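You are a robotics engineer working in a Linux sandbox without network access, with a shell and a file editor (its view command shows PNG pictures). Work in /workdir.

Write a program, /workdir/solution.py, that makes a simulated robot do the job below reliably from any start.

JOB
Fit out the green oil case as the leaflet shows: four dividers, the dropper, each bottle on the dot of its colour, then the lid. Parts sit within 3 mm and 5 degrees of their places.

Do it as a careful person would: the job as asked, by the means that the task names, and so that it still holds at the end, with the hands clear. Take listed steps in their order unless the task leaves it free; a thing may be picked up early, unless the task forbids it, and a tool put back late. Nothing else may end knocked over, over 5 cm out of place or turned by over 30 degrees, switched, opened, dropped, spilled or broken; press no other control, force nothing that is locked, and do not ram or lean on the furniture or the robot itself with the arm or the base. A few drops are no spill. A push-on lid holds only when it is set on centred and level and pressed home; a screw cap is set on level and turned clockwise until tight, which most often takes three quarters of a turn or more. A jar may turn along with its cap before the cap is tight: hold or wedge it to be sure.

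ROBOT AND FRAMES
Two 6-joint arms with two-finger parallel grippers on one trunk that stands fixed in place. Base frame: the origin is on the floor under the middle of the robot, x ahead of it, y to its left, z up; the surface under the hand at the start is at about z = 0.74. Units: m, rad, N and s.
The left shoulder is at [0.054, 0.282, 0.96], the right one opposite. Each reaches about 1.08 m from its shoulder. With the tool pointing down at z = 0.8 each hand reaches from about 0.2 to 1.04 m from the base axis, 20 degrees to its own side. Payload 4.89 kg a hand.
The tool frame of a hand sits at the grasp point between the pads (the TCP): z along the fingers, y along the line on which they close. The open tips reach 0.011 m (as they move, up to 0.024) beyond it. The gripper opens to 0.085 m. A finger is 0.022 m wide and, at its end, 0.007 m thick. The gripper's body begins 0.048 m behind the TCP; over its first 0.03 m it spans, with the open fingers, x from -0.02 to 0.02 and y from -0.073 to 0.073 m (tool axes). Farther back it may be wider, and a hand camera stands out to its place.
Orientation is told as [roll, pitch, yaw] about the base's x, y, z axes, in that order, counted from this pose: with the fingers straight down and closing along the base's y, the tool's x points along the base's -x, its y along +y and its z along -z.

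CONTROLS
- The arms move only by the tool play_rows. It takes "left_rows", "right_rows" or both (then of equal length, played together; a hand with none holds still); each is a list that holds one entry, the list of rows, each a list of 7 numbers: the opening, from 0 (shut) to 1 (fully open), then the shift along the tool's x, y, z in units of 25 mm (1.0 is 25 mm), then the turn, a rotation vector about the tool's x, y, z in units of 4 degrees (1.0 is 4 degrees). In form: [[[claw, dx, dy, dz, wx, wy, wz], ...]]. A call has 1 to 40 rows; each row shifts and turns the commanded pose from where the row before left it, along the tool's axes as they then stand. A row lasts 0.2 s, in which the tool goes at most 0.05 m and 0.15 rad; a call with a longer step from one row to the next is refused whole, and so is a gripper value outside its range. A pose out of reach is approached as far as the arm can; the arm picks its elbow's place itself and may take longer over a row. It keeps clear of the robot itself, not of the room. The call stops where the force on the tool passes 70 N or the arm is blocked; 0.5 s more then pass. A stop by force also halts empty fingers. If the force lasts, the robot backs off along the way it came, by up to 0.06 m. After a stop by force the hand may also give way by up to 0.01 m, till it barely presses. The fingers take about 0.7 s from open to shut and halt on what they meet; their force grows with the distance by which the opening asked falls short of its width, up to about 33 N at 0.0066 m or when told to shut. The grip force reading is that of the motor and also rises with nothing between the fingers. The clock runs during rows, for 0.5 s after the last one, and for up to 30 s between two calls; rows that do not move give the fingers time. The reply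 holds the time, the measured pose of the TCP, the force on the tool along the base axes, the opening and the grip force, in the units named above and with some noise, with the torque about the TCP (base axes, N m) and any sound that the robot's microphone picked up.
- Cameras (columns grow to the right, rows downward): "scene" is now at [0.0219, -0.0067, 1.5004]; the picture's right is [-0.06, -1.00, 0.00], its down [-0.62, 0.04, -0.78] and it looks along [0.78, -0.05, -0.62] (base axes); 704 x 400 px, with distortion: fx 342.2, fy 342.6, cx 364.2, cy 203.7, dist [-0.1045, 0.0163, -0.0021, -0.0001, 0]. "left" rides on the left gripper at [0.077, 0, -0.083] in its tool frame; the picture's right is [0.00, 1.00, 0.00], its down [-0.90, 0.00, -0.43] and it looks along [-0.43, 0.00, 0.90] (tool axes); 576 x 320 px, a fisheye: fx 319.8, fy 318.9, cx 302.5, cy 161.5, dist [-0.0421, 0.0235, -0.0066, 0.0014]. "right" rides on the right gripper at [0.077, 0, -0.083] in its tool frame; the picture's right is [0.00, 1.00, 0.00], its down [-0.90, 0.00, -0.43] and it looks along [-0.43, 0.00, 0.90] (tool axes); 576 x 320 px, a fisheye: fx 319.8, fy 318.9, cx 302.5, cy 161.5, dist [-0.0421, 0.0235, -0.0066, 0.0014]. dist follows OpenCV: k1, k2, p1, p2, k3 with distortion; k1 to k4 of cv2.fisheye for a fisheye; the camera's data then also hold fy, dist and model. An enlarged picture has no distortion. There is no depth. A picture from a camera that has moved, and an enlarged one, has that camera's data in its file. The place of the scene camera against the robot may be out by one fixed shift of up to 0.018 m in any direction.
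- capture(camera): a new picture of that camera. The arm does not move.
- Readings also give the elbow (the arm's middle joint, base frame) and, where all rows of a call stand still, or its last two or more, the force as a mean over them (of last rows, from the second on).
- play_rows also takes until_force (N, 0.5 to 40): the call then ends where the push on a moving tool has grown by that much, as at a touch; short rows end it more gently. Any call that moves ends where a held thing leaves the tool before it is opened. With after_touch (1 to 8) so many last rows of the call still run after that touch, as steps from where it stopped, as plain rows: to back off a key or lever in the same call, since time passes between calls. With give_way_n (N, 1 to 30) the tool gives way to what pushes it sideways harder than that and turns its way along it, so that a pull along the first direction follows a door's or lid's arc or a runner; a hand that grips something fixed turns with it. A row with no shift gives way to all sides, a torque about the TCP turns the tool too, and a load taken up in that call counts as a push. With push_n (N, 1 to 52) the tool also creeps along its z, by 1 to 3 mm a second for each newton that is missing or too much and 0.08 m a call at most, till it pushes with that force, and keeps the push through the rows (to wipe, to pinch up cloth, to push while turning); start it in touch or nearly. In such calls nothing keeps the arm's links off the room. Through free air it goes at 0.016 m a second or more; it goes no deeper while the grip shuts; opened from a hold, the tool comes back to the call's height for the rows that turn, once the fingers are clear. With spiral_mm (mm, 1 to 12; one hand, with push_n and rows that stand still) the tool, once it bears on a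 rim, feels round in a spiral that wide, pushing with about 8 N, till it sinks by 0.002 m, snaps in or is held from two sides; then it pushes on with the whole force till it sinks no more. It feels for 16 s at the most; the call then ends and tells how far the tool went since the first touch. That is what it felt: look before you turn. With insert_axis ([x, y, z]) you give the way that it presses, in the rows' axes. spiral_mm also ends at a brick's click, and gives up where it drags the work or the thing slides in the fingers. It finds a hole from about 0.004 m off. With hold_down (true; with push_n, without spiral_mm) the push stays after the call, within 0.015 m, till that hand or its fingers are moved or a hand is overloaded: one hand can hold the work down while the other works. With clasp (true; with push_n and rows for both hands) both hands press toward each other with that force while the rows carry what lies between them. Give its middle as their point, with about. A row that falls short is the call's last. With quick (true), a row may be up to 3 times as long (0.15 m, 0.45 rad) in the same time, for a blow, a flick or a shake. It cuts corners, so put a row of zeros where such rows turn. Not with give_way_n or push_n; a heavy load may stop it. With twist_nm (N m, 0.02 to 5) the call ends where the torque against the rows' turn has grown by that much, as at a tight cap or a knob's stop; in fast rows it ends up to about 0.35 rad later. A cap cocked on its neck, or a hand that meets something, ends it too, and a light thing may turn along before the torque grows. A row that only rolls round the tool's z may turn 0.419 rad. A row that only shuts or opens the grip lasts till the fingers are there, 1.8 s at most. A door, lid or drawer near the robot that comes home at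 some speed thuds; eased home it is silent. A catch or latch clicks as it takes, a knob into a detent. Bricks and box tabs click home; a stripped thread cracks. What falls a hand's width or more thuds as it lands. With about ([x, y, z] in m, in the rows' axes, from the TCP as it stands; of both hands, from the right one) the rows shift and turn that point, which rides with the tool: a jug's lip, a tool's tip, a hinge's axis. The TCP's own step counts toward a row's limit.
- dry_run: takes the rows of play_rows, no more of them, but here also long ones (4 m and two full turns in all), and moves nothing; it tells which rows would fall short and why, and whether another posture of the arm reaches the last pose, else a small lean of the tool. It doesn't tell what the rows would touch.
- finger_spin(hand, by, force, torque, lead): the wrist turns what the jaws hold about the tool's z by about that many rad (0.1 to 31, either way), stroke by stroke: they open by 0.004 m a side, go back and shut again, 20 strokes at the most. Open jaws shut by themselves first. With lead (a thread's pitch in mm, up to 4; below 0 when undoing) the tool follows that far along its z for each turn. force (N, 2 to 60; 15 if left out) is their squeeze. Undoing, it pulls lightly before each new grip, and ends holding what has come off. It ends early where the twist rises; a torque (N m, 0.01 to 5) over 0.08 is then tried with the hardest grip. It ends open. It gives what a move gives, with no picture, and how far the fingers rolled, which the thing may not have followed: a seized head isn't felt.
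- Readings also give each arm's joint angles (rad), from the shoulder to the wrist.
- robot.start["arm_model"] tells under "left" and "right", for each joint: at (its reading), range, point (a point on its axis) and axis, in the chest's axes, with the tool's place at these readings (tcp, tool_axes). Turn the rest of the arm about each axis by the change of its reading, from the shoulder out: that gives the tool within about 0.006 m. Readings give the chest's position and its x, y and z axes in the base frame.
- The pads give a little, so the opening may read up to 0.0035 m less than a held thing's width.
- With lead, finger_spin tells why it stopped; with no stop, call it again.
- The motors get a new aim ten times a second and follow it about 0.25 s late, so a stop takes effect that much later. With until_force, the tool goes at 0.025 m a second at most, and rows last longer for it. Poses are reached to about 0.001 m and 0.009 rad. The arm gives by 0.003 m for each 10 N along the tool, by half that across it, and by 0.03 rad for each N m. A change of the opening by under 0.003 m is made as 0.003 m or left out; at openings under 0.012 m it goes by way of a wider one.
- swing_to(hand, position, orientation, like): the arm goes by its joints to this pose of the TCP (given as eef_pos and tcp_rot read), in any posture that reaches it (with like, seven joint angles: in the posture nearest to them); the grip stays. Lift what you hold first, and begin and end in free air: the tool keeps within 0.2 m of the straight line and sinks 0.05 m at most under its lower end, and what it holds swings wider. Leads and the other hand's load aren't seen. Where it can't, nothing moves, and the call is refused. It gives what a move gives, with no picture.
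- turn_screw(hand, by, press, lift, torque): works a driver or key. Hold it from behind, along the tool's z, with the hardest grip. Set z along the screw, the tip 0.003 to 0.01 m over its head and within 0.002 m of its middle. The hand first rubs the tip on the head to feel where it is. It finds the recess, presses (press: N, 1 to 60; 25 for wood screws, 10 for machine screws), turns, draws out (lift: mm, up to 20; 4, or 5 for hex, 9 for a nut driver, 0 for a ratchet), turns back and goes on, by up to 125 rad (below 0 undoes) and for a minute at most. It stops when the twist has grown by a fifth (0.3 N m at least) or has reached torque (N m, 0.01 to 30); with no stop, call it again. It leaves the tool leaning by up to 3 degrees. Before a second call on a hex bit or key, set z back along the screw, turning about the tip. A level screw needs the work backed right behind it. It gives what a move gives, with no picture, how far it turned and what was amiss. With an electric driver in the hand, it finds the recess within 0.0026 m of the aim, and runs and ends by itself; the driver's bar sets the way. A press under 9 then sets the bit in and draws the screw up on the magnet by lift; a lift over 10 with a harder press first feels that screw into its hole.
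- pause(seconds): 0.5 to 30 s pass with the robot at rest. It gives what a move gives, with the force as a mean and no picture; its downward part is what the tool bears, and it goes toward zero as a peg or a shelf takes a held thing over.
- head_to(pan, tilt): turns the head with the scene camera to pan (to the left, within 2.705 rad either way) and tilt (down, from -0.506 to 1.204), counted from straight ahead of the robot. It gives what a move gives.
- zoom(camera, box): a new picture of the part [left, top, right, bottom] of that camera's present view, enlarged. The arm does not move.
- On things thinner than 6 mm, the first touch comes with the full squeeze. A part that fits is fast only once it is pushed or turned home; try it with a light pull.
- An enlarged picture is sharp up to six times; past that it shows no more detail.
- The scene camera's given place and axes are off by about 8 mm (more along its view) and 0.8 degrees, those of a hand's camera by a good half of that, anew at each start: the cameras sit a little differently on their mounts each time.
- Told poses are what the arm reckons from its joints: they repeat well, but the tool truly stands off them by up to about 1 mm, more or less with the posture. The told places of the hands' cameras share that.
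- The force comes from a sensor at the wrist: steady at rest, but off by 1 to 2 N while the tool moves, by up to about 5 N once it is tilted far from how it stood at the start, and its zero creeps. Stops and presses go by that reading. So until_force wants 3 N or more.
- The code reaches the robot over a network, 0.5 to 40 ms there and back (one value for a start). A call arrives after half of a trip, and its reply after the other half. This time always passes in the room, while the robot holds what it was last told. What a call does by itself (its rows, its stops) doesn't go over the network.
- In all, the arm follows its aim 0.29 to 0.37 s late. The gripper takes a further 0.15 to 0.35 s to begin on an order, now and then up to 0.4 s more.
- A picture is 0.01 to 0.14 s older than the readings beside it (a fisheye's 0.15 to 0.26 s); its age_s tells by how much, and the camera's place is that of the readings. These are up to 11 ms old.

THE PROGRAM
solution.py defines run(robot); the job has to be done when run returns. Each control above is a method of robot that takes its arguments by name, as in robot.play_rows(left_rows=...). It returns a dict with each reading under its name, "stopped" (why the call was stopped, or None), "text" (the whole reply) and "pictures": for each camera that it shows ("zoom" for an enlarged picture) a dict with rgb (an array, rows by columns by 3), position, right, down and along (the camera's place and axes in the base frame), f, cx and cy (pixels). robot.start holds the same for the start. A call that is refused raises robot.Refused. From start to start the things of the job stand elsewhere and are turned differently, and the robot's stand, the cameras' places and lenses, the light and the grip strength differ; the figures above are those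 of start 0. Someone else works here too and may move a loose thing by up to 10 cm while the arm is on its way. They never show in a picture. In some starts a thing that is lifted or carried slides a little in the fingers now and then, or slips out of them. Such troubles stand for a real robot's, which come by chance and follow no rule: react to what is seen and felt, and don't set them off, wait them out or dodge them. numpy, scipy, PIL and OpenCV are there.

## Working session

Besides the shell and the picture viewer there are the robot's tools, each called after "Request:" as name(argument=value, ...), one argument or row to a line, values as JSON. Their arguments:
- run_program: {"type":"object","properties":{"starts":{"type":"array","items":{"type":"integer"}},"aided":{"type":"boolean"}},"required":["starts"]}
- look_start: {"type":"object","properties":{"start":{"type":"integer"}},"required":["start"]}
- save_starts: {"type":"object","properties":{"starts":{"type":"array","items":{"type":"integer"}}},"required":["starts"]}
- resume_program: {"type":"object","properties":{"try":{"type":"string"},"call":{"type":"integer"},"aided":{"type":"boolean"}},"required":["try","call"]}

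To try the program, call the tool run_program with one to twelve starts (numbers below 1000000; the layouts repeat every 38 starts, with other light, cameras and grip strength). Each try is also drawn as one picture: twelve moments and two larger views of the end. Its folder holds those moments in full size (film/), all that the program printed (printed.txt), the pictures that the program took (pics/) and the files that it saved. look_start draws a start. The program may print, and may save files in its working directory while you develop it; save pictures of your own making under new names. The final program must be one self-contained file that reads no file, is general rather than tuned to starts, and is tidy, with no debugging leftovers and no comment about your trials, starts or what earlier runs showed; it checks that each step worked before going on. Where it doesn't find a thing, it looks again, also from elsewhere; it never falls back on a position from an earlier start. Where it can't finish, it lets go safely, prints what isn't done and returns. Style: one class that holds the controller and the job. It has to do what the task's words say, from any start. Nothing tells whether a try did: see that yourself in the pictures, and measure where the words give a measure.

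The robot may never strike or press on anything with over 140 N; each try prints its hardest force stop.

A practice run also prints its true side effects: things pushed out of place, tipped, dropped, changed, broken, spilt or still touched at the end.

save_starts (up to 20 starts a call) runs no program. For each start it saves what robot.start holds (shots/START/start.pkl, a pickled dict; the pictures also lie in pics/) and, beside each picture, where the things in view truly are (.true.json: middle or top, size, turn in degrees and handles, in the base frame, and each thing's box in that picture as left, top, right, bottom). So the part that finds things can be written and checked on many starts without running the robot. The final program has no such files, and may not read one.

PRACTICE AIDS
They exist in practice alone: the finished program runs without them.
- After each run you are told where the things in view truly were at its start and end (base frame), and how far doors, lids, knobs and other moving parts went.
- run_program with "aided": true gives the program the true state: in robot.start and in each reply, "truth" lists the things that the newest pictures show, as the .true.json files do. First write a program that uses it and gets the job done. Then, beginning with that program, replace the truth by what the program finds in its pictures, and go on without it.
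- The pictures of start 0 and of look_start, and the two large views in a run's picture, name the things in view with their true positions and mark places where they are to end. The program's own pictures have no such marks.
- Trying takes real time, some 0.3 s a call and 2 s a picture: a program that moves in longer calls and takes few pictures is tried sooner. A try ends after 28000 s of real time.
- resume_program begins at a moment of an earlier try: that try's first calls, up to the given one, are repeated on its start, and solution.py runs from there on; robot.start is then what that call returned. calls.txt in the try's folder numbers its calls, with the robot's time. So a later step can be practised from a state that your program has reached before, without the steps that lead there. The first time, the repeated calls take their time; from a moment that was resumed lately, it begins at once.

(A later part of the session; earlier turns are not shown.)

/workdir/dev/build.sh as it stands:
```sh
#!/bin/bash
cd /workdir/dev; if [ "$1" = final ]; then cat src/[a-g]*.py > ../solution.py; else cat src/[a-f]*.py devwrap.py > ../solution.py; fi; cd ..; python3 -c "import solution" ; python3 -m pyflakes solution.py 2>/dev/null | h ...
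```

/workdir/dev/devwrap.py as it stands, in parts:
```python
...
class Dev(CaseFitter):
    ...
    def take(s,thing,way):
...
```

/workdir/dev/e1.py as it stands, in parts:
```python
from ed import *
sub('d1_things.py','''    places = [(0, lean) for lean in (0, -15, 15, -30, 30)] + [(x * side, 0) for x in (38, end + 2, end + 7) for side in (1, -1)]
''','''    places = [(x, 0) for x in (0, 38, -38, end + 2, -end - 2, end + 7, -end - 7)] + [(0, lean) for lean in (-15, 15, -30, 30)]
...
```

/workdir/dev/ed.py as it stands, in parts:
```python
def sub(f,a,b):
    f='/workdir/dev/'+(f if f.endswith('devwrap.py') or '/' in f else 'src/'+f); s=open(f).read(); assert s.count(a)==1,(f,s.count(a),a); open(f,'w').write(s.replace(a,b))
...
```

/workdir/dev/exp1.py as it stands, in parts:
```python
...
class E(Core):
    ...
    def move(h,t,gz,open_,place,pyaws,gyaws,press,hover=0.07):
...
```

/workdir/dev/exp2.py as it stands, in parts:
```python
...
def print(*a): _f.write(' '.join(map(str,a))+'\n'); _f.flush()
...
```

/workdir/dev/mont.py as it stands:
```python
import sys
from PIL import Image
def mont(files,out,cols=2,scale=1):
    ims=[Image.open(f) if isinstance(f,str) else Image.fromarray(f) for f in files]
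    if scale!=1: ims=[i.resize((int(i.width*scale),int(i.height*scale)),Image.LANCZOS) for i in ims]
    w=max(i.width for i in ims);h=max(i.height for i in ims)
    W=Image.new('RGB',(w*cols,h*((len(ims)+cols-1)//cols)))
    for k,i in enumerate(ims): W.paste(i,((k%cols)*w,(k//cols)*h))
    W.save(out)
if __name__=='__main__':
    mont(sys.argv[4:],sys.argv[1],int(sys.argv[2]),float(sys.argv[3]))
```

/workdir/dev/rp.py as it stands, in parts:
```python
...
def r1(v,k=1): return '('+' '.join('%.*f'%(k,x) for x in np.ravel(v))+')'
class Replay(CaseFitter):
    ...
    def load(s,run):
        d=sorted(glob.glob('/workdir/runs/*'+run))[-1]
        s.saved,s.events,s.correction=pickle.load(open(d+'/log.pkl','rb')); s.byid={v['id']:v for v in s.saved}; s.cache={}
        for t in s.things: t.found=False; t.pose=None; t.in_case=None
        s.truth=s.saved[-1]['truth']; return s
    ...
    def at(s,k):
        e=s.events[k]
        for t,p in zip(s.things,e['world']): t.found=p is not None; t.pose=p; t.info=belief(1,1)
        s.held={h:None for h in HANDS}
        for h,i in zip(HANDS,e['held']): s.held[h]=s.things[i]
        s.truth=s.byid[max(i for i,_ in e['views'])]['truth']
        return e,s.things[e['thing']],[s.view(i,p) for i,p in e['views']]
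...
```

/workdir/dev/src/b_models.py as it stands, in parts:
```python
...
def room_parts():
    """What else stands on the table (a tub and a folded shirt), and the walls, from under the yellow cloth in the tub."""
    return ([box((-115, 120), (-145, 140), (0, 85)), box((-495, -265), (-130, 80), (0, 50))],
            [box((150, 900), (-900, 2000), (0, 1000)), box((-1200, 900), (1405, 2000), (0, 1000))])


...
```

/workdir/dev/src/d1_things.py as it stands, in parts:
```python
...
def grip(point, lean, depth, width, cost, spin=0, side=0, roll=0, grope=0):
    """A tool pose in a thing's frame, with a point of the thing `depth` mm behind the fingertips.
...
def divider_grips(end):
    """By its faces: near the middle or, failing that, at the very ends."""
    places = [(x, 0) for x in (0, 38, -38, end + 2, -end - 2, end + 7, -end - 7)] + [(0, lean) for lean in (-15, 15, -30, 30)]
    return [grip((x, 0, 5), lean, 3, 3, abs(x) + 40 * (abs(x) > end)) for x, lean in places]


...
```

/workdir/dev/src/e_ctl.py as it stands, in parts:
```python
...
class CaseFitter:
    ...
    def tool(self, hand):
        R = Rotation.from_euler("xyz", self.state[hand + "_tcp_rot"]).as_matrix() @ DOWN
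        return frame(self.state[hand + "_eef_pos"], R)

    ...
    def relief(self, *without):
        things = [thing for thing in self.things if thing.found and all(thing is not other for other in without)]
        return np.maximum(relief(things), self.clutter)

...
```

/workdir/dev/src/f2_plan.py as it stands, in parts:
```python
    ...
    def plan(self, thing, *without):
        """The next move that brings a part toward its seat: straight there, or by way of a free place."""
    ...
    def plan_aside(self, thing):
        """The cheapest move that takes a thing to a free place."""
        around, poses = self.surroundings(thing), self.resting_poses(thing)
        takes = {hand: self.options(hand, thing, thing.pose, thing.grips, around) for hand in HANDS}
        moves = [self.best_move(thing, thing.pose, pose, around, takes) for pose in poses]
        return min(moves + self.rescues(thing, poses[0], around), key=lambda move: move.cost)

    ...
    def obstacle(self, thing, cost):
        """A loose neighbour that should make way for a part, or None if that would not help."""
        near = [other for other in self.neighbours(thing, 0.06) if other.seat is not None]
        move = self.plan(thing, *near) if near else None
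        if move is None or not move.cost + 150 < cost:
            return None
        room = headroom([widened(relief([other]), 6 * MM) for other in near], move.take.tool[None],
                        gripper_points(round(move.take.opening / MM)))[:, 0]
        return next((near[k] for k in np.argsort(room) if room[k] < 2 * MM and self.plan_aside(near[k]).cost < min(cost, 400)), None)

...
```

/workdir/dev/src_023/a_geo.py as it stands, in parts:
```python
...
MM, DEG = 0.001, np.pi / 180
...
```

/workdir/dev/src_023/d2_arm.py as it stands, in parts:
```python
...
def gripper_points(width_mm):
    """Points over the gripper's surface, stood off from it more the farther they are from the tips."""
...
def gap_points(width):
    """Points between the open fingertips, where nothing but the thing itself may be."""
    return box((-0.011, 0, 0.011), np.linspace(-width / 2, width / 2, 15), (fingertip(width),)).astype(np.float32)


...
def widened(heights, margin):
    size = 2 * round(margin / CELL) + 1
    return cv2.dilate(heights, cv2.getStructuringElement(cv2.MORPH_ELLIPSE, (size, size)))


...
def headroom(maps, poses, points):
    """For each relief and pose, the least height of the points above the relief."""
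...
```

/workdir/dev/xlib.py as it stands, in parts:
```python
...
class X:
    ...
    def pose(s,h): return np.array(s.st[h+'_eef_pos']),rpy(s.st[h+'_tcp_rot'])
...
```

```bash
cd /workdir/dev; cp -r src src_024; sed -i 's/box((-495, -265), (-130, 80), (0, 50))/box((-495, -265), (-130, 80), (0, 70))/' src/b_models.py; grep -n "(-495" src/b_models.py; cat lg.sh; cat devwrap.py | head -120; W=220 N=70 ./lg.sh 024_start99
```

```text
96:    return ([box((-115, 120), (-145, 140), (0, 85)), box((-495, -265), (-130, 80), (0, 70))],
#!/bin/bash
# brief view of run logs: only troubles and oddities
for r in "$@"; do for d in /workdir/runs/*$r; do echo "== $(basename $d)"; grep -nE 'TROUBLE|NOT SEATED|STOP|SOUND|Error|^END|^TRUE|obstacle|hand_over|put_down| push | find |move cost.* to\(.*tilt 9|!!' $d/log.txt | grep -vE 'search.*!!|track.*!!' | cut -c1-${W:-170} | head -${N:-30}; done; done


import pickle,time,traceback,functools
NAMES=dict(lavender='purple',eucalyptus='blue',tea='teal',peppermint='green',lemon='yellow',mandarin='orange',clove='red',geranium='pink',frankincense='white')
def tname(n):
    if 'bottle' in n: return NAMES[n.split()[0]]+' bottle'
    return {'oil case':'case','oil case lid':'lid','glass dropper':'dropper'}.get(n,n)
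LOG=open('log.txt','w')
def say(*a): print(*a,file=LOG,flush=True)
def r1(v,k=1): return '('+' '.join('%.*f'%(k,x) for x in np.ravel(v))+')'
class Spy:
    def __init__(s,robot): s.r=robot; s.start=robot.start; s.Refused=robot.Refused; s.truth=[]; s.n=0; s.t=0
    def __getattr__(s,k):
        f=getattr(s.r,k)
        def g(**kw):
            out=f(**kw); s.n+=1; s.t=out.get('t',s.t)
            if k=='zoom':
                new=[dict(t,name=tname(t['name'])) for t in out.get('truth',[])]
                s.truth=new+[t for t in s.truth if t['name'] not in [x['name'] for x in new]]
            if out.get('stopped') and 'until_force' not in kw: say('   STOP',out['stopped'])
            m=[l for l in out.get('text','').split('\n') if 'sound' in l.lower() or 'heard' in l.lower()]
            if m: say('   SOUND',s.n,m[0][:100])
            return out
        return g
class Dev(CaseFitter):
    def __init__(s,robot):
        s.saved=[]; s.events=[]; s.depth=0; super().__init__(Spy(robot))
    def next_part(s):
        p=super().next_part()
        return None if s.robot.n>LIMIT or (p is not None and s.index(p)-4>=UPTO) else p
    def err(s,thing,pose):
        c=carry(pose,{'case':(0.012,0,0.024),'lid':(0,0,0.0325)}.get(thing.name,(0,0,0)))
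        tr=[t for t in s.robot.truth if t['name']==thing.name]
        if not tr: return 'at'+r1(c,3)
        t=min(tr,key=lambda t:norm(c-t['centre'])); e=(c-t['centre'])/MM
        tilt=angle(pose[:3,2],Z)/DEG; tilt=abs(90-tilt) if thing.name=='dropper' else tilt
        y='' if thing.model.round else ' dyaw %.1f'%((np.arctan2(pose[1,0],pose[0,0])/DEG-t['yaw']+90)%180-90)
        return 'at%s err%s%s tilt %.1f/%d%s'%(r1(c,3),r1(e),' !!' if norm(e)>3 else '',tilt,t['tilt'],y)
    def view_of(s,camera,picture):
        v=super().view_of(camera,picture); v.id=s.robot.n
        s.saved.append(dict(id=v.id,camera=camera,png=cv2.imencode('.png',picture['rgb'])[1],white=(picture['rgb'].reshape(-1,3).sum(0)/v.image.reshape(-1,3).sum(0,dtype=float)),f=v.f,centre=v.centre,told=v.told,carrier=v.carrier,
            tools={h:s.tool(h) for h in HANDS},widths={h:s.width(h) for h in HANDS},held={h:None if t is None else (s.index(t),t.pose) for h,t in s.held.items()},truth=list(s.robot.truth)))
        return v
    def index(s,t): return ([x is t for x in s.things]+[True]).index(True)
    def measure(s,thing,guess,trust,views,reach,*lit,**k):
        f=super().measure(thing,guess,trust,views,reach,*lit,**k)
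        s.events.append(dict(thing=s.index(thing),name=thing.name,guess=guess,trust=trust,reach=reach,lit=lit,views=[(v.id,v.pose) for v in views],pose=f.pose,support=f.support,colour=f.colour,count=f.count,good=f.good,
            world=[t.pose if t.found else None for t in s.things],held=[s.index(t) for t in s.held.values() if t is not None],by=[x.name for x in traceback.extract_stack(limit=5)[:-1] if x.name[0]!='<'][-1],err=s.err(thing,f.pose)))
        f.id=len(s.events)-1; return f
    def fs(s,thing,f): return '%s: none'%thing.name if f is None else '%s #%d %s s%.2f c%.2f n%d%s %s'%(thing.name,f.id,'ok' if f.good else 'BAD',f.support,f.colour,f.count,' e%.2f'%f.even*thing.model.plain,s.err(thing,f.pose))
    def track(s,thing,views):
        f=super().track(thing,views)
        if f.count>=25: say('   track',s.fs(thing,f))
        return f
    def best_fit(s,thing,views,*a):
        f=super().best_fit(thing,views,*a); say('   search',s.fs(thing,f)); return f
    def measure_held(s,hand,views):
        t=s.held[hand]; b=t.in_hand; n=len(s.events)
        try: return super().measure_held(hand,views)
        finally:
            k=max(range(n,len(s.events)),key=lambda k:(s.events[k]['pose'] is t.pose,s.events[k]['support'])); e=s.events[k]
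            say('   held #%d'%k,'s%.2f c%.2f n%d'%(e['support'],e['colour'],e['count']),'slip',r1((t.in_hand-b)[:3,3]/MM),r1(rotvec(t.in_hand@inv(b))/DEG),s.err(t,t.pose))
    def check(s,p,views):
        ok=super().check(p,views); e=s.events[-1]; d=deviation(p,e['pose'],s.case.pose@p.seat)
        say('   check #%d'%(len(s.events)-1),p.name,'SEATED' if ok else 'NOT SEATED','s%.2f c%.2f n%d'%(e['support'],e['colour'],e['count']),'off',r1(((inv(s.case.pose)@e['pose'])-p.seat)[:3,3]/MM),'%.1fdeg'%(d[1]/DEG),s.err(p,e['pose']))
        return ok
    def lower(s,hand,goal,*a):
        r=super().lower(hand,goal,*a)
        if s.state['stopped']: say('   touch %.1f'%(r/MM),r1(s.state[hand+'_force']))
        return r
    def align(s,hand,goal):
        a=s.tool(hand); n=s.robot.n; super().align(hand,goal); b=s.tool(hand)
        say('   align',r1((a-goal)[:3,3]/MM),r1(rotvec(a@inv(goal))/DEG),'x%d'%(s.robot.n-n),r1((b-goal)[:3,3]/MM),r1(rotvec(b@inv(goal))/DEG))
    def map_room(s):
        super().map_room(); w=np.flatnonzero(s.walls[0]>0.5); say('   room wall y',CORNER[1]+w[0]*CELL if len(w) else None)
    def shift(s,thing,move):
        say('   move cost %.0f'%move.cost,'seat' if move.goal is None else 'to'+r1(move.goal[:3,3],3)+' tilt %.0f'%(angle(move.goal[:3,2],Z)/DEG)); return super().shift(thing,move)
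    def take(s,thing,way):
        say('   way',way.hand,'cost %.0f+%.0f'%(way.cost,way.grip.cost),'open %.0f'%(way.opening/MM),'lean %.0f'%(np.arctan2(-way.grip.tool[0,2],-way.grip.tool[2,2])/DEG),'w %.0f'%(way.grip.width/MM),'q',r1(joints(way.hand,way.tool)/DEG,0))
        super().take(thing,way)
        if s.index(thing)-4 in DROP and not hasattr(thing,'dropped'):
            thing.dropped=1; hand=way.hand; g=np.random.default_rng(int(abs(s.robot.start['left_eef_pos'][0])*1e4)+s.index(thing)+SEED)
            if g.random()>(CHANCE[0] if thing.model.plain else CHANCE[1]): return
            share=g.choice([0,0.35,0.65,1.0]); T=s.tool(hand); say('   DROP',thing.name,share)
            if share:
                p=T[:3,3]+share*((carry(s.case.pose,thing.seat[:3,3])-T[:3,3])*(1,1,0)+g.normal(0,0.012,3)*(1,1,0))+0.02*Z
                s.travel(hand,frame(p,turn(Z*g.uniform(-0.3,0.3))@turn(g.normal(0,0.05,3))@T[:3,:3]))
            s.set_fingers(hand,thing.gripped+0.008); s.set_fingers(hand,0)
def traced(name):
    base=getattr(Dev,name)
    def f(s,*a,**k):
        say('%s[%d t%.0f cpu%.0f] %s %s'%(' '*s.depth,s.robot.n,s.robot.t,time.process_time(),name,' '.join(getattr(x,'name',x if isinstance(x,str) else '') for x in a)))
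        s.depth+=1
        try: return base(s,*a,**k)
        except Trouble as e:
            if not hasattr(e,'said'): e.said=1; say('   TROUBLE',s.robot.n,e)
            raise
        finally: s.depth-=1
    setattr(Dev,name,f)
for n in 'survey calibrate_hand calibrate_scene bring_case install inspect find plan take leave seat audit obstacle push hand_over put_down'.split():
    if hasattr(Dev,n): traced(n)
RESUME=None
LIMIT=1600
DROP=()
UPTO=99
CHANCE=(1,1)
SEED=0
def run(robot):
    if RESUME:
        import base64; world,corr=pickle.loads(base64.b64decode(RESUME))
        robot.start['pictures']={c:robot.capture(camera=c)['pictures'][c] for c in('scene','left','right')}
        robot.start.update({k:v for k,v in robot.pause(seconds=0.5).items() if k!='pictures'})
    s=Dev(robot)
    if RESUME:
        s.correction={k:np.array(v) for k,v in corr.items()}; s.survey=lambda:True
        for t,p in zip(s.things,world):
            t.found=p is not None; t.pose=p and np.array(p); t.info=belief(1,0.5)
        for p in s.parts:
            if p.found and deviation(p,p.pose,s.case.pose@p.seat)[0]<4*MM: p.in_case=inv(s.case.pose)@p.pose
    try: s.work()
== 024_start99
56:   STOP stopped in row 5 (left hand): the held thing left the tool; the commanded pose is now the measured one
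57:   TROUBLE 82 the pale divider slipped out of the fingers
58:[82 t167 cpu48] find pale divider
76:   STOP stopped in row 6 (left hand): the held thing left the tool; the commanded pose is now the measured one
77:   TROUBLE 99 the pale divider slipped out of the fingers
78:[99 t201 cpu54] find pale divider
91: [109 t223 cpu59] obstacle pale divider 
115: [130 t269 cpu65] obstacle pale divider 
117: [130 t269 cpu65] push pale divider
129: [138 t292 cpu70] obstacle pale divider 
131: [138 t292 cpu70] push pale divider
143:  [148 t316 cpu78] find lid
149: [152 t331 cpu81] obstacle pale divider 
151: [152 t331 cpu81] push pale divider
174: [178 t399 cpu96] hand_over left
227: [257 t536 cpu108] obstacle dark divider 
408:   move cost 114 to(0.615 -0.261 0.753) tilt 90
480:END 591 1105.3 []
481:TRUE pa0.7 pa0.9 da1.0 da0.5 dr1.0 te0.5 bl0.5 pu0.7 or0.6 ye0.9 gr0.8 wh0.6 pi0.2 re1.3 li1.0
```

```bash
cd /workdir/runs/024_start99; sed -n 40,200p log.txt | cut -c1-170; ls; cat printed.txt | tail -5
```

```text
   track tray #164 ok s0.86 c1.00 n115 at(0.864 -0.194 0.739)
   track red bottle #165 ok s0.82 c0.96 n398 at(0.669 -0.164 0.769) err(-0.5 -0.0 -1.3) tilt 0.4/0
[69 t144 cpu47] install pale divider
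 [69 t144 cpu47] inspect pale divider
   search pale divider #167 ok s0.85 c1.00 n504 e0.91 at(0.753 0.367 0.761) err(-0.1 -0.2 -2.2) tilt 0.4/0 dyaw 0.1
   track rack #171 ok s0.59 c1.00 n317 at(0.871 0.369 0.739)
   track pale divider #172 ok s0.86 c1.00 n509 e0.67 at(0.780 0.367 0.762) err(-0.3 0.5 -1.5) tilt 0.4/0 dyaw 0.2
   track dark divider #173 ok s0.82 c1.00 n530 e0.73 at(0.807 0.368 0.762) err(-0.2 -0.1 -1.3) tilt 0.5/0 dyaw 0.0
   track dark divider #174 ok s0.81 c0.99 n533 e0.70 at(0.834 0.368 0.762) err(-0.2 0.3 -1.4) tilt 0.5/0 dyaw 0.1
   track lid #175 ok s0.86 c1.00 n70 at(0.931 0.370 0.779) err(-0.1 0.4 -1.3) tilt 0.3/0 dyaw -0.2
 [73 t151 cpu48] plan pale divider
   move cost 91 seat
 [73 t151 cpu48] take pale divider 
   way left cost 78+30 open 13 lean -0 w 3 q (7 41 89 -0 0 -84)
   track pale divider #176 ok s0.96 c1.00 n188 e0.88 at(0.752 0.367 0.761) err(-0.6 -0.1 -1.9) tilt 0.7/0 dyaw -0.0
   align (-0.5 0.1 0.0) (0.0 0.2 -0.1) x2 (0.5 0.2 0.2) (-0.1 -0.2 -0.1)
   STOP stopped in row 5 (left hand): the held thing left the tool; the commanded pose is now the measured one
   TROUBLE 82 the pale divider slipped out of the fingers
[82 t167 cpu48] find pale divider
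   track rack #180 ok s0.55 c0.99 n413 at(0.871 0.370 0.739)
   track lid #181 ok s0.88 c1.00 n259 at(0.931 0.370 0.779) err(0.2 -0.1 -1.4) tilt 0.4/0 dyaw 0.1
   search pale divider #192 ok s0.85 c0.98 n593 e0.92 at(0.753 0.368 0.763) err(-0.4 -0.2 -0.1) tilt 0.3/1 dyaw 0.1
[86 t176 cpu50] install pale divider
 [86 t176 cpu50] inspect pale divider
   search pale divider #208 ok s0.83 c0.99 n744 e0.84 at(0.753 0.368 0.762) err(-0.2 -0.2 -1.3) tilt 0.5/1 dyaw 0.1
   track rack #210 ok s0.58 c1.00 n486 at(0.872 0.370 0.740)
   track pale divider #211 ok s0.85 c0.99 n782 e0.70 at(0.780 0.367 0.762) err(-0.3 0.2 -1.3) tilt 0.2/0 dyaw 0.1
   track dark divider #212 ok s0.81 c0.99 n798 e0.74 at(0.807 0.368 0.762) err(-0.3 -0.3 -1.2) tilt 0.4/0 dyaw 0.0
   track dark divider #213 ok s0.80 c1.00 n803 e0.71 at(0.834 0.368 0.762) err(-0.2 0.1 -1.2) tilt 0.6/0 dyaw 0.2
   track lid #214 ok s0.84 c1.00 n99 at(0.931 0.370 0.779) err(-0.0 -0.1 -1.2) tilt 0.2/0 dyaw -0.0
 [92 t188 cpu53] plan pale divider
   move cost 121 seat
 [92 t188 cpu53] take pale divider 
   way left cost 78+60 open 13 lean -0 w 3 q (7 41 88 0 0 -84)
   track pale divider #215 ok s0.95 c1.00 n188 e0.88 at(0.752 0.368 0.762) err(-0.5 -0.3 -1.2) tilt 0.6/1 dyaw 0.0
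   align (-0.2 0.1 0.0) (0.1 0.0 -0.0) x0 (-0.2 0.1 0.0) (0.1 0.0 -0.0)
   STOP stopped in row 6 (left hand): the held thing left the tool; the commanded pose is now the measured one
   TROUBLE 99 the pale divider slipped out of the fingers
[99 t201 cpu54] find pale divider
   track rack #219 ok s0.57 c0.89 n412 at(0.873 0.370 0.740)
   track lid #220 ok s0.87 c1.00 n259 at(0.931 0.370 0.778) err(0.3 -0.1 -1.5) tilt 0.5/0 dyaw 0.0
   search pale divider #231 ok s0.94 c1.00 n380 e0.97 at(0.765 0.368 0.763) err(-0.5 0.2 -0.5) tilt 68.3/70 dyaw 0.1
[103 t210 cpu56] install pale divider
 [103 t210 cpu56] inspect pale divider
   search pale divider #243 ok s0.90 c1.00 n571 e0.96 at(0.765 0.368 0.762) err(-0.3 0.1 -0.9) tilt 69.2/70 dyaw -0.0
   track rack #249 ok s0.64 c0.99 n441 at(0.872 0.370 0.740)
   track pale divider #250 ok s0.80 c1.00 n670 e0.69 at(0.781 0.367 0.762) err(-0.0 0.1 -1.2) tilt 2.8/5 dyaw 0.1
   track dark divider #251 ok s0.82 c1.00 n787 e0.71 at(0.807 0.368 0.762) err(-0.2 -0.4 -1.4) tilt 0.2/0 dyaw -0.0
   track dark divider #252 ok s0.82 c1.00 n792 e0.70 at(0.834 0.368 0.762) err(-0.2 0.0 -1.3) tilt 0.5/0 dyaw 0.2
   track lid #253 ok s0.84 c1.00 n156 at(0.931 0.370 0.779) err(0.3 0.0 -1.5) tilt 0.5/0 dyaw -0.3
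 [109 t223 cpu59] plan pale divider
 [109 t223 cpu59] obstacle pale divider 
  [109 t223 cpu59] plan pale divider pale divider dark divider dark divider lid
 [109 t223 cpu60] inspect dark divider
   search dark divider #256 ok s0.83 c0.98 n505 e0.78 at(0.807 0.368 0.761) err(-0.1 -0.4 -2.0) tilt 0.2/0 dyaw 0.0
   track rack #257 ok s0.59 c1.00 n312 at(0.871 0.369 0.740)
   track pale divider #258 ok s0.92 c1.00 n522 e0.98 at(0.765 0.368 0.762) err(-0.4 0.2 -0.9) tilt 68.6/70 dyaw 0.0
   track pale divider #259 ok s0.85 c1.00 n436 e0.66 at(0.781 0.367 0.762) err(-0.4 0.1 -1.3) tilt 4.4/5 dyaw 0.1
   track dark divider #260 ok s0.81 c1.00 n516 e0.70 at(0.834 0.368 0.762) err(-0.2 0.1 -1.4) tilt 0.2/0 dyaw 0.1
   track lid #261 ok s0.86 c1.00 n230 at(0.931 0.370 0.779) err(0.3 -0.1 -1.3) tilt 0.4/0 dyaw 0.1
   move cost 79 to(0.615 0.279 0.755) tilt 0
 [113 t233 cpu61] take dark divider 
   way left cost 78+30 open 13 lean -0 w 3 q (6 47 77 -0 0 95)
   track dark divider #262 ok s0.87 c1.00 n181 e0.90 at(0.807 0.367 0.761) err(-0.2 -1.1 -1.9) tilt 0.2/0 dyaw 0.1
   align (-0.0 -0.1 0.0) (-0.1 0.0 -0.2) x0 (-0.0 -0.1 0.0) (-0.1 0.0 -0.2)
 [120 t249 cpu62] leave left 
   touch -2.0 (0.1 0.2 -0.2)
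[124 t260 cpu62] install pale divider
 [124 t260 cpu62] inspect pale divider
   search pale divider #275 ok s0.92 c1.00 n782 e0.93 at(0.765 0.368 0.762) err(-0.3 0.2 -1.0) tilt 68.4/70 dyaw 0.1
   track rack #277 ok s0.56 c1.00 n490 at(0.871 0.369 0.740)
   track pale divider #278 ok s0.79 c1.00 n665 e0.65 at(0.781 0.367 0.762) err(-0.4 0.1 -1.3) tilt 4.5/5 dyaw 0.1
   track dark divider #279 ok s0.80 c1.00 n786 e0.81 at(0.834 0.368 0.762) err(-0.0 0.1 -1.4) tilt 0.5/0 dyaw 0.1
   track lid #280 ok s0.86 c1.00 n144 at(0.931 0.370 0.779) err(-0.0 -0.0 -1.2) tilt 0.2/0 dyaw 0.0
 [130 t269 cpu65] plan pale divider
 [130 t269 cpu65] obstacle pale divider 
  [130 t269 cpu65] plan pale divider pale divider dark divider dark divider lid
 [130 t269 cpu65] push pale divider
[134 t283 cpu66] install pale divider
 [134 t283 cpu66] inspect pale divider
   search pale divider #284 ok s0.92 c1.00 n357 e0.97 at(0.777 0.367 0.762) err(0.1 -0.3 -0.9) tilt 71.9/71 dyaw -0.4
   track rack #285 BAD s0.34 c0.98 n330 at(0.874 0.369 0.740)
   track pale divider #286 BAD s0.20 c0.50 n449 e0.15 at(0.775 0.341 0.762) err(-1.7 -25.9 -0.8) !! tilt 68.7/71 dyaw 16.5
   track dark divider #287 BAD s0.26 c0.14 n502 e0.70 at(0.830 0.368 0.761) err(-15.8 1.2 -2.0) !! tilt 1.2/0 dyaw -0.6
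   track lid #288 ok s0.66 c0.93 n153 at(0.936 0.370 0.779) err(-5.7 -0.2 -0.6) !! tilt 1.2/0 dyaw -0.6
   search rack #296 ok s0.77 c0.83 n170 at(0.883 0.369 0.740)
   search pale divider #301 ok s0.80 c0.97 n434 e0.70 at(0.793 0.366 0.762) err(0.2 -0.1 -1.4) tilt 5.8/6 dyaw -0.3
   search dark divider #308 ok s0.82 c0.92 n510 e0.72 at(0.846 0.367 0.761) err(0.1 0.4 -1.6) tilt 0.3/0 dyaw -0.3
 [138 t292 cpu69] plan pale divider
 [138 t292 cpu70] obstacle pale divider 
  [138 t292 cpu70] plan pale divider pale divider dark divider lid
 [138 t292 cpu70] push pale divider
[142 t307 cpu71] install pale divider
 [142 t307 cpu71] inspect pale divider
   search pale divider #310 ok s0.91 c0.99 n863 e0.96 at(0.780 0.317 0.762) err(-0.4 -0.2 -1.1) tilt 71.1/71 dyaw -0.3
   track rack #324 BAD s0.15 c0.91 n254 at(0.884 0.369 0.740)
   track pale divider #325 BAD s0.19 c0.44 n694 e0.40 at(0.791 0.367 0.762) err(-4.0 44.5 -1.1) !! tilt 5.8/6 dyaw -9.8
   track dark divider #326 BAD s0.24 c0.61 n785 e0.47 at(0.843 0.370 0.762) err(-3.6 38.9 -0.9) !! tilt 1.1/0 dyaw -7.0
   track lid #327 BAD s0.36 c0.77 n190 at(0.936 0.369 0.779) err(-6.2 22.1 -0.9) !! tilt 0.5/0 dyaw -2.7
   search rack: none
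   search pale divider #345 ok s0.82 c0.96 n681 e0.65 at(0.795 0.322 0.762) err(-0.1 -0.5 -1.1) tilt 5.6/6 dyaw -0.2
   search dark divider #351 ok s0.80 c0.93 n760 e0.74 at(0.847 0.331 0.761) err(0.1 -0.4 -1.6) tilt 0.4/0 dyaw -0.1
   search lid: none
  [148 t316 cpu78] find lid
   track leaflet #367 ok s0.79 c0.98 n175 at(1.033 0.081 0.739)
   track rack #370 BAD s0.13 c0.82 n300 at(0.886 0.369 0.740)
   search rack: none
   search lid #383 ok s0.87 c1.00 n493 at(0.942 0.347 0.777) err(-0.1 -0.3 -3.3) !! tilt 0.3/0 dyaw -0.0
 [152 t331 cpu81] plan pale divider
 [152 t331 cpu81] obstacle pale divider 
  [152 t331 cpu81] plan pale divider pale divider dark divider dark divider lid
 [152 t331 cpu81] push pale divider
[157 t349 cpu82] install pale divider
 [157 t349 cpu82] inspect pale divider
   search pale divider #406 ok s0.89 c0.99 n848 e0.95 at(0.786 0.263 0.761) err(-0.6 0.4 -1.9) tilt 70.8/71 dyaw 0.4
   track rack #408 BAD s0.18 c0.91 n179 at(0.885 0.369 0.740)
   track pale divider #409 BAD s0.34 c0.69 n724 e0.43 at(0.792 0.322 0.762) err(-1.0 18.3 -1.4) !! tilt 4.3/5 dyaw 0.3
   track dark divider #410 BAD s0.35 c0.83 n764 e0.67 at(0.845 0.328 0.762) err(0.8 12.2 -1.5) !! tilt 0.4/0 dyaw 0.5
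   track lid #411 ok s0.56 c0.97 n176 at(0.939 0.346 0.777) err(1.0 6.9 -3.3) !! tilt 1.0/0 dyaw 0.0
   search rack: none
   search pale divider #429 ok s0.74 c0.94 n568 e0.68 at(0.793 0.304 0.762) err(0.2 0.1 -1.2) tilt 176.1/5 dyaw 0.5
   search dark divider #435 ok s0.77 c0.94 n786 e0.74 at(0.844 0.317 0.761) err(0.5 0.6 -1.6) tilt 0.3/0 dyaw 0.2
   search pale divider #439 ok s0.91 c1.00 n881 e0.92 at(0.786 0.263 0.762) err(-0.7 0.5 -0.9) tilt 70.1/71 dyaw 0.5
   track rack #452 BAD s0.16 c0.95 n176 at(0.884 0.367 0.740)
   track pale divider #453 ok s0.74 c0.96 n590 e0.70 at(0.793 0.304 0.762) err(0.1 0.1 -0.9) tilt 175.5/5 dyaw 0.4
   track dark divider #454 ok s0.76 c0.93 n743 e0.75 at(0.845 0.317 0.762) err(0.6 0.6 -1.2) tilt 0.7/0 dyaw 0.3
   track lid #455 ok s0.54 c1.00 n129 at(0.938 0.346 0.777) err(0.2 6.6 -3.3) !! tilt 1.3/0 dyaw -0.8
   search rack: none
 [169 t375 cpu95] plan pale divider
   move cost 81 seat
 [169 t375 cpu95] take pale divider 
   way left cost 6+55 open 53 lean -0 w 29 q (-5 49 74 -0 -0 72)
   track pale divider #467 ok s0.86 c1.00 n282 e0.92 at(0.786 0.264 0.762) err(-0.6 0.7 -0.9) tilt 70.4/71 dyaw 0.5
   align (0.8 1.2 0.0) (-0.2 0.3 0.1) x2 (-0.1 0.6 0.1) (0.3 -0.2 0.1)
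 [178 t399 cpu96] hand_over left
   held #471 s0.83 c1.00 n293 slip (-0.6 0.7 -0.4) (0.4 0.1 0.3) at(0.618 0.000 0.919) err(-0.5 0.1 -0.7) tilt 45.6/46 dyaw -0.4
   held #479 s0.89 c0.99 n211 slip (0.0 0.0 -0.6) (-0.3 -0.0 0.1) at(0.619 0.001 0.920) err(-0.5 0.6 -0.2) tilt 45.3/46 dyaw -0.5
 [191 t425 cpu97] seat right 
   track case #480 ok s0.77 c0.99 n671 at(0.624 -0.000 0.764) err(0.1 0.7 -0.1) tilt 0.0/0 dyaw 0.4
   held #487 s0.77 c0.98 n364 slip (-0.6 1.8 0.2) (0.4 0.0 -0.3) at(0.634 -0.018 0.842) err(-0.3 0.8 -0.0) tilt 0.4/0 dyaw -0.3
   align (-1.2 1.0 0.0) (0.3 0.2 0.3) x2 (-0.0 -0.2 0.1) (-0.2 -0.3 -0.2)
   touch -0.5 (-1.4 -0.7 1.1)
   track case #488 ok s0.81 c0.98 n1471 at(0.624 -0.001 0.764) err(0.3 0.4 -0.1) tilt 0.1/0 dyaw 0.4
   check #489 pale divider SEATED s0.87 c0.98 n377 off (-0.1 0.3 -0.1) 0.2deg at(0.636 -0.020 0.761) err(-0.5 0.7 -0.2) tilt 0.1/0 dyaw 0.2
[203 t441 cpu98] install pale divider
 [203 t441 cpu98] inspect pale divider
   search pale divider #494 ok s0.84 c0.95 n732 e0.86 at(0.792 0.304 0.761) err(-0.2 -0.4 -1.5) tilt 0.2/0 dyaw 0.4
   track rack #503 BAD s0.15 c1.00 n198 at(0.884 0.368 0.740)
   track dark divider #504 ok s0.75 c0.94 n751 e0.72 at(0.844 0.316 0.762) err(0.4 0.3 -1.2) tilt 0.4/0 dyaw 0.4
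   track lid #505 ok s0.54 c0.96 n222 at(0.937 0.345 0.777) err(-0.7 6.5 -3.3) !! tilt 0.8/0 dyaw 0.1
   search rack #515 ok s0.42 c0.79 n461 at(0.866 0.397 0.740)
 [210 t456 cpu102] plan pale divider
   move cost 25 seat
 [210 t456 cpu102] take pale divider 
   way left cost 10+30 open 21 lean 15 w 3 q (-4 50 72 4 14 72)
   track pale divider #517 ok s0.96 c1.00 n179 e0.83 at(0.792 0.304 0.762) err(-0.2 -0.4 -1.5) tilt 0.2/0 dyaw 0.4
   align (-0.3 -0.8 0.0) (-0.0 -0.2 -0.4) x2 (-0.3 -0.8 0.0) (-0.0 -0.1 0.2)
 [219 t476 cpu103] seat left 
   track case #518 ok s0.84 c0.78 n558 at(0.624 -0.001 0.764) err(0.2 0.1 -0.1) tilt 0.1/0 dyaw 0.4
   held #524 s0.82 c1.00 n315 slip (0.3 0.1 0.6) (0.1 -0.3 -0.0) at(0.601 -0.003 0.840) err(0.1 0.7 -1.9) tilt 0.2/0 dyaw 0.5
   align (0.4 -0.9 0.0) (0.0 -0.1 0.0) x2 (0.6 0.1 0.1) (0.0 -0.1 0.0)
calls.txt
film
film.png
log.pkl
log.txt
pics
printed.txt
solution.py
The case is fitted out and closed.
```

```bash
cd /workdir/dev; cat rp.py; cat py; cat ed.py; sed -n 120,160p devwrap.py; cat resume.py
```

```text
"""offline replay of logged views"""
import glob,sys,time,pickle,os
exec(compile(''.join(open(f).read() for f in sorted(glob.glob('/workdir/dev/src/[a-f]*.py'))),'src','exec'))
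from mont import mont
NAMES=dict(lavender='purple',eucalyptus='blue',tea='teal',peppermint='green',lemon='yellow',mandarin='orange',clove='red',geranium='pink',frankincense='white')
_START=pickle.load(open('/workdir/shots/0/start.pkl','rb'))
def r1(v,k=1): return '('+' '.join('%.*f'%(k,x) for x in np.ravel(v))+')'
class Replay(CaseFitter):
    def __init__(s): super().__init__(SimpleNamespace(start=_START))
    def load(s,run):
        d=sorted(glob.glob('/workdir/runs/*'+run))[-1]
        s.saved,s.events,s.correction=pickle.load(open(d+'/log.pkl','rb')); s.byid={v['id']:v for v in s.saved}; s.cache={}
        for t in s.things: t.found=False; t.pose=None; t.in_case=None
        s.truth=s.saved[-1]['truth']; return s
    def view(s,id,pose=None):
        p=s.byid[id]
        if id not in s.cache:
            rgb=cv2.imdecode(p['png'],1)
            v=SimpleNamespace(id=id,rgb=rgb,camera=p['camera'],image=(rgb/p['white']).astype(np.float32),f=p['f'],centre=p['centre'],told=p['told'],carrier=p['carrier'],blockers=[])
            for h in HANDS:
                solids=[solid(c) for c in gripper_parts(p['widths'][h])]
                v.blockers.append((solids[3:]+(solids[:2]+HOUSING)*(h!=v.camera),p['tools'][h],0.8*MM))
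                if p['held'][h]: v.blockers.append((s.things[p['held'][h][0]].model.solids,p['held'][h][1],MM))
                if h!=v.camera: v.blockers.append((arm_solids(h,p['tools'][h]),np.eye(4),0.0))
            read_colours(v,s.densities,s.likely); s.cache[id]=v
        v=s.cache[id]
        if pose is None: s.correct(v)
        else: v.pose=pose
        return v
    def at(s,k):
        e=s.events[k]
        for t,p in zip(s.things,e['world']): t.found=p is not None; t.pose=p; t.info=belief(1,1)
        s.held={h:None for h in HANDS}
        for h,i in zip(HANDS,e['held']): s.held[h]=s.things[i]
        s.truth=s.byid[max(i for i,_ in e['views'])]['truth']
        return e,s.things[e['thing']],[s.view(i,p) for i,p in e['views']]
    def redo(s,k):
        e,t,vs=s.at(k); return t,vs,s.measure(t,e['guess'],e['trust'],vs,e['reach'],*e.get('lit',()))
    def err(s,thing,pose):
        c=carry(pose,{'case':(0.012,0,0.024),'lid':(0,0,0.0325)}.get(thing.name,(0,0,0)))
        tr=[t for t in s.truth if t['name']==thing.name]
        if not tr: return 0,'at'+r1(c,3)
        t=min(tr,key=lambda t:norm(c-t['centre'])); e=(c-t['centre'])/MM
        tilt=angle(pose[:3,2],Z)/DEG; tilt=abs(90-tilt) if thing.name=='dropper' else tilt
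        return norm(e),'err%s%s tilt %.1f/%d'%(r1(e),' !!' if norm(e)>3 else '',tilt,t['tilt'])
    def fs(s,t,f): return t.name+(': none' if f is None else ' %s s%.2f c%.2f e%.2f n%d %s'%('ok' if f.good else 'BAD',f.support,f.colour,f.even,f.count,s.err(t,f.pose)[1]))
def draw(view,marks,scale=1):
    im=cv2.resize(view.rgb,None,fx=scale,fy=scale,interpolation=cv2.INTER_CUBIC)
    for m in marks:
        if m is None: continue
        for p,w in zip(m.pixels,getattr(m,'weight',np.ones(len(m.pixels)))):
            cv2.circle(im,tuple(np.round(((p+0.5)*scale-0.5)*16).astype(int).tolist()),14,(0,255,0) if w>0.4 else (255,0,0),-1,cv2.LINE_AA,4)
    return im
def show(vs,f,out='/workdir/view/a.png',most=6,crop=True):
    ims=[]
    for v,m in sorted([(v,m) for v,m in zip(vs,f.marks) if m],key=lambda x:-len(x[1].pixels))[:most]:
        lo,hi=m.pixels.min(0),m.pixels.max(0); c=(lo+hi)/2; r=max((hi-lo).max()*0.65,40); k=200/r
        im=cv2.warpAffine(v.rgb,np.array([[k,0,200-k*c[0]],[0,k,200-k*c[1]]]),(400,400),flags=cv2.INTER_CUBIC)
        for p,w in zip(m.pixels,m.weight): cv2.circle(im,tuple(np.round(((p-c)*k+200)*16).astype(int).tolist()),16,(0,255,0) if w>0.4 else (255,0,0),-1,cv2.LINE_AA,4)
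        cv2.putText(im,'%d %s'%(v.id,v.camera),(4,14),0,0.5,(255,255,0),1); ims.append(im)
    if out and ims: mont(ims,out,min(3,len(ims)))
    return ims
if __name__=='__main__':
    s=Replay().load(sys.argv[1]); ims=[]
    for k in map(int,sys.argv[2:]):
        t,vs,f=s.redo(k); print(k,s.events[k]['by'],s.fs(t,f)); ims+=show(vs,f,None,6 if len(sys.argv)==3 else 3)
    mont(ims,'/workdir/view/a.png',min(len(ims),4 if len(ims)>6 else 3))
#!/bin/bash
cd /workdir/dev; OMP_NUM_THREADS=1 PYTHONPATH=/workdir/dev:$PYTHONPATH exec python3 "$@"
def sub(f,a,b):
    f='/workdir/dev/'+(f if f.endswith('devwrap.py') or '/' in f else 'src/'+f); s=open(f).read(); assert s.count(a)==1,(f,s.count(a),a); open(f,'w').write(s.replace(a,b))
def between(f,a,b,new):
    f='/workdir/dev/src/'+f; s=open(f).read(); i=s.index(a); j=s.index(b,i) if b else len(s); open(f,'w').write(s[:i]+new+s[j:])
    try: s.work()
    except Exception: say(traceback.format_exc()); print(traceback.format_exc()[-120:])
    say('END',s.robot.n,s.robot.t,[p.name for p in s.parts if p.in_case is None])
    T=s.robot.truth; c=[t for t in T if t['name']=='case']
    if c:
        C=frame(np.array(c[0]['centre']),turn(Z*c[0]['yaw']*DEG))@frame((-0.012,0,-0.024)); out=[]
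        for p in s.parts:
            want=carry(p.seat,(0,0,0.0325*(p is s.lid))); d=min([carry(inv(C),t['centre'])-want for t in T if t['name']==p.name],key=norm,default=np.ones(3))/MM
            out.append('%s%.1f'%(p.name[:2],norm(d))+(r1(d) if norm(d)>2 else ''))
        say('TRUE',' '.join(out))
    pickle.dump((s.saved,s.events,s.correction),open('log.pkl','wb'))
"""resume.py RUN CALL: builds a dev solution that carries on from that call (hands must be empty)"""
import sys,pickle,glob,base64,os
saved,events,corr=pickle.load(open(sorted(glob.glob('/workdir/runs/*'+sys.argv[1]))[-1]+'/log.pkl','rb')); n=int(sys.argv[2])
world=[None]*19
for e in events:
    if max(i for i,_ in e['views'])>n: break
    world=[w if w is not None else o for w,o in zip(e['world'],world)]
    if e['good'] and e['by'] in('track','check','measure_held') and e['thing']<19: world[e['thing']]=e['pose']
blob=base64.b64encode(pickle.dumps(([None if w is None else w.tolist() for w in world],{k:v.tolist() for k,v in corr.items()}),2)).decode()
os.system('/workdir/dev/build.sh'); s=open('/workdir/solution.py').read().replace('RESUME=None','RESUME=%r'%blob); open('/workdir/solution.py','w').write(s)
```

```bash
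cd /workdir/dev; cat > t6.py <<'EOF'
from rp import *
s=Replay().load('024_start99')
for k in (253,280):
    e,t,vs=s.at(k)
    part=s.dividers[0]
    print('event',k,[ (d.name,r1(d.pose[:3,3],3)) for d in s.dividers])
    t0=time.time()
    m=s.plan(part); print('plan',m.cost)
    for d in s.dividers[1:]:
        a=s.plan_aside(d); print(' aside',d.name,a.cost, r1(a.take.grip.tool[:3,3]/MM) if a.cost<1e9 else '')
    o=s.obstacle(part,m.cost); print('obstacle',o and (o.name,r1(o.pose[:3,3],3)),time.time()-t0)
    for others in ([1],[1,2],[2]):
        print(' without',others,s.plan(part,*[s.dividers[i] for i in others]).cost)
EOF
./py t6.py
```

```text
event 253 [('pale divider', '(0.765 0.368 0.762)'), ('pale divider', '(0.781 0.367 0.762)'), ('dark divider', '(0.807 0.368 0.762)'), ('dark divider', '(0.834 0.368 0.762)')]
plan inf
 aside pale divider inf 
 aside dark divider 79.80054738408856 (0.0 0.0 26.3)
 aside dark divider inf 
obstacle ('dark divider', '(0.807 0.368 0.762)') 0.8939681053161621
 without [1] 152.01332396080016
 without [1, 2] 82.01332396080016
 without [2] inf
event 280 [('pale divider', '(0.765 0.368 0.762)'), ('pale divider', '(0.781 0.367 0.762)'), ('dark divider', '(0.615 0.279 0.753)'), ('dark divider', '(0.834 0.368 0.762)')]
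plan inf
 aside pale divider inf 
 aside dark divider 1.7637709446748666 (0.0 0.0 26.3)
 aside dark divider inf 
obstacle None 0.7079606056213379
 without [1] 82.04131540794165
 without [1, 2] 82.04131540794165
 without [2] inf
```

```bash
cd /workdir/dev; cat > e2.py <<'EOF'
from ed import *
sub('d1_things.py','''    """By its faces: near the middle or, failing that, at the very ends."""''','''    """By its faces: near the middle or, failing that, at the very ends or the very top."""''')
sub('d1_things.py','''    return [grip((x, 0, 5), lean, 3, 3, abs(x) + 40 * (abs(x) > end)) for x, lean in places]
''','''    grips = [grip((x, 0, 5), lean, 3, 3, abs(x) + 40 * (abs(x) > end)) for x, lean in places]
    return grips + [grip((0, 0, z), 0, 3, 3, cost) for z, cost in ((10, 90), (13, 130))]
''')
EOF
./py e2.py; ./py t6.py
```

```text
event 253 [('pale divider', '(0.765 0.368 0.762)'), ('pale divider', '(0.781 0.367 0.762)'), ('dark divider', '(0.807 0.368 0.762)'), ('dark divider', '(0.834 0.368 0.762)')]
plan inf
 aside pale divider 164.97810928828505 (0.0 0.0 34.3)
 aside dark divider 79.80054738408856 (0.0 0.0 26.3)
 aside dark divider 208.77777890342497 (0.0 0.0 34.3)
obstacle ('dark divider', '(0.807 0.368 0.762)') 0.9209356307983398
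 without [1] 152.01332396080016
 without [1, 2] 82.01332396080016
 without [2] inf
event 280 [('pale divider', '(0.765 0.368 0.762)'), ('pale divider', '(0.781 0.367 0.762)'), ('dark divider', '(0.615 0.279 0.753)'), ('dark divider', '(0.834 0.368 0.762)')]
plan inf
 aside pale divider 142.4350315827711 (0.0 0.0 34.3)
 aside dark divider 1.7637709446748666 (0.0 0.0 26.3)
 aside dark divider 211.7548851619275 (0.0 0.0 34.3)
obstacle None 0.7582859992980957
 without [1] 82.04131540794165
 without [1, 2] 82.04131540794165
 without [2] inf
```

```bash
cd /workdir/dev; cat > e2.py <<'EOF'
from ed import *
sub('f2_plan.py','''        room = headroom([widened(relief([other]), 6 * MM) for other in near], move.take.tool[None],
                        gripper_points(round(move.take.opening / MM)))[:, 0]
''','''        points = np.vstack([gripper_points(round(move.take.opening / MM)), gap_points(move.take.opening)])
        room = headroom([widened(relief([other]), 6 * MM) for other in near], move.take.tool[None], points)[:, 0]
''')
EOF
./py e2.py; ./py t6.py
```

```text
event 253 [('pale divider', '(0.765 0.368 0.762)'), ('pale divider', '(0.781 0.367 0.762)'), ('dark divider', '(0.807 0.368 0.762)'), ('dark divider', '(0.834 0.368 0.762)')]
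plan inf
 aside pale divider 164.97810928828505 (0.0 0.0 34.3)
 aside dark divider 79.80054738408856 (0.0 0.0 26.3)
 aside dark divider 208.77777890342497 (0.0 0.0 34.3)
obstacle ('pale divider', '(0.781 0.367 0.762)') 0.9330875873565674
 without [1] 152.01332396080016
 without [1, 2] 82.01332396080016
 without [2] inf
event 280 [('pale divider', '(0.765 0.368 0.762)'), ('pale divider', '(0.781 0.367 0.762)'), ('dark divider', '(0.615 0.279 0.753)'), ('dark divider', '(0.834 0.368 0.762)')]
plan inf
 aside pale divider 142.4350315827711 (0.0 0.0 34.3)
 aside dark divider 1.7637709446748666 (0.0 0.0 26.3)
 aside dark divider 211.7548851619275 (0.0 0.0 34.3)
obstacle ('pale divider', '(0.781 0.367 0.762)') 0.9150958061218262
 without [1] 82.04131540794165
 without [1, 2] 82.04131540794165
 without [2] inf
```

```bash
cd /workdir; grep -l Traceback runs/0[12]*/log.txt runs/0[12]*/printed.txt 2>/dev/null | head; dev/build.sh final; awk 'length>128 {print FILENAME":"FNR": "length}' dev/src/*.py | wc -l;  awk 'length>120' dev/src/*.py | wc -l; awk 'length>128 {print FILENAME":"FNR": "length}' dev/src/*.py; python3 -m pycodestyle --version; python3 -m pyflakes --version; python3 -m black --version
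```

```text
runs/012_start0/log.txt
runs/013_start0/log.txt
runs/014_start0/log.txt
1897 solution.py
18
53
dev/src/c_vision.py:310: 129
dev/src/c_vision.py:358: 132
dev/src/d1_things.py:50: 133
dev/src/d1_things.py:53: 132
dev/src/d1_things.py:64: 137
dev/src/d1_things.py:77: 130
dev/src/f1_see.py:87: 136
dev/src/f1_see.py:127: 133
dev/src/f1_see.py:251: 137
dev/src/f2_plan.py:30: 133
dev/src/f2_plan.py:41: 131
dev/src/f2_plan.py:104: 136
dev/src/f2_plan.py:116: 133
dev/src/f2_plan.py:124: 141
dev/src/f2_plan.py:126: 130
dev/src/f2_plan.py:142: 131
dev/src/f3_act.py:63: 136
dev/src/f3_act.py:325: 138
python3.13: No module named pycodestyle
python3.13: No module named pyflakes
python3.13: No module named black
```

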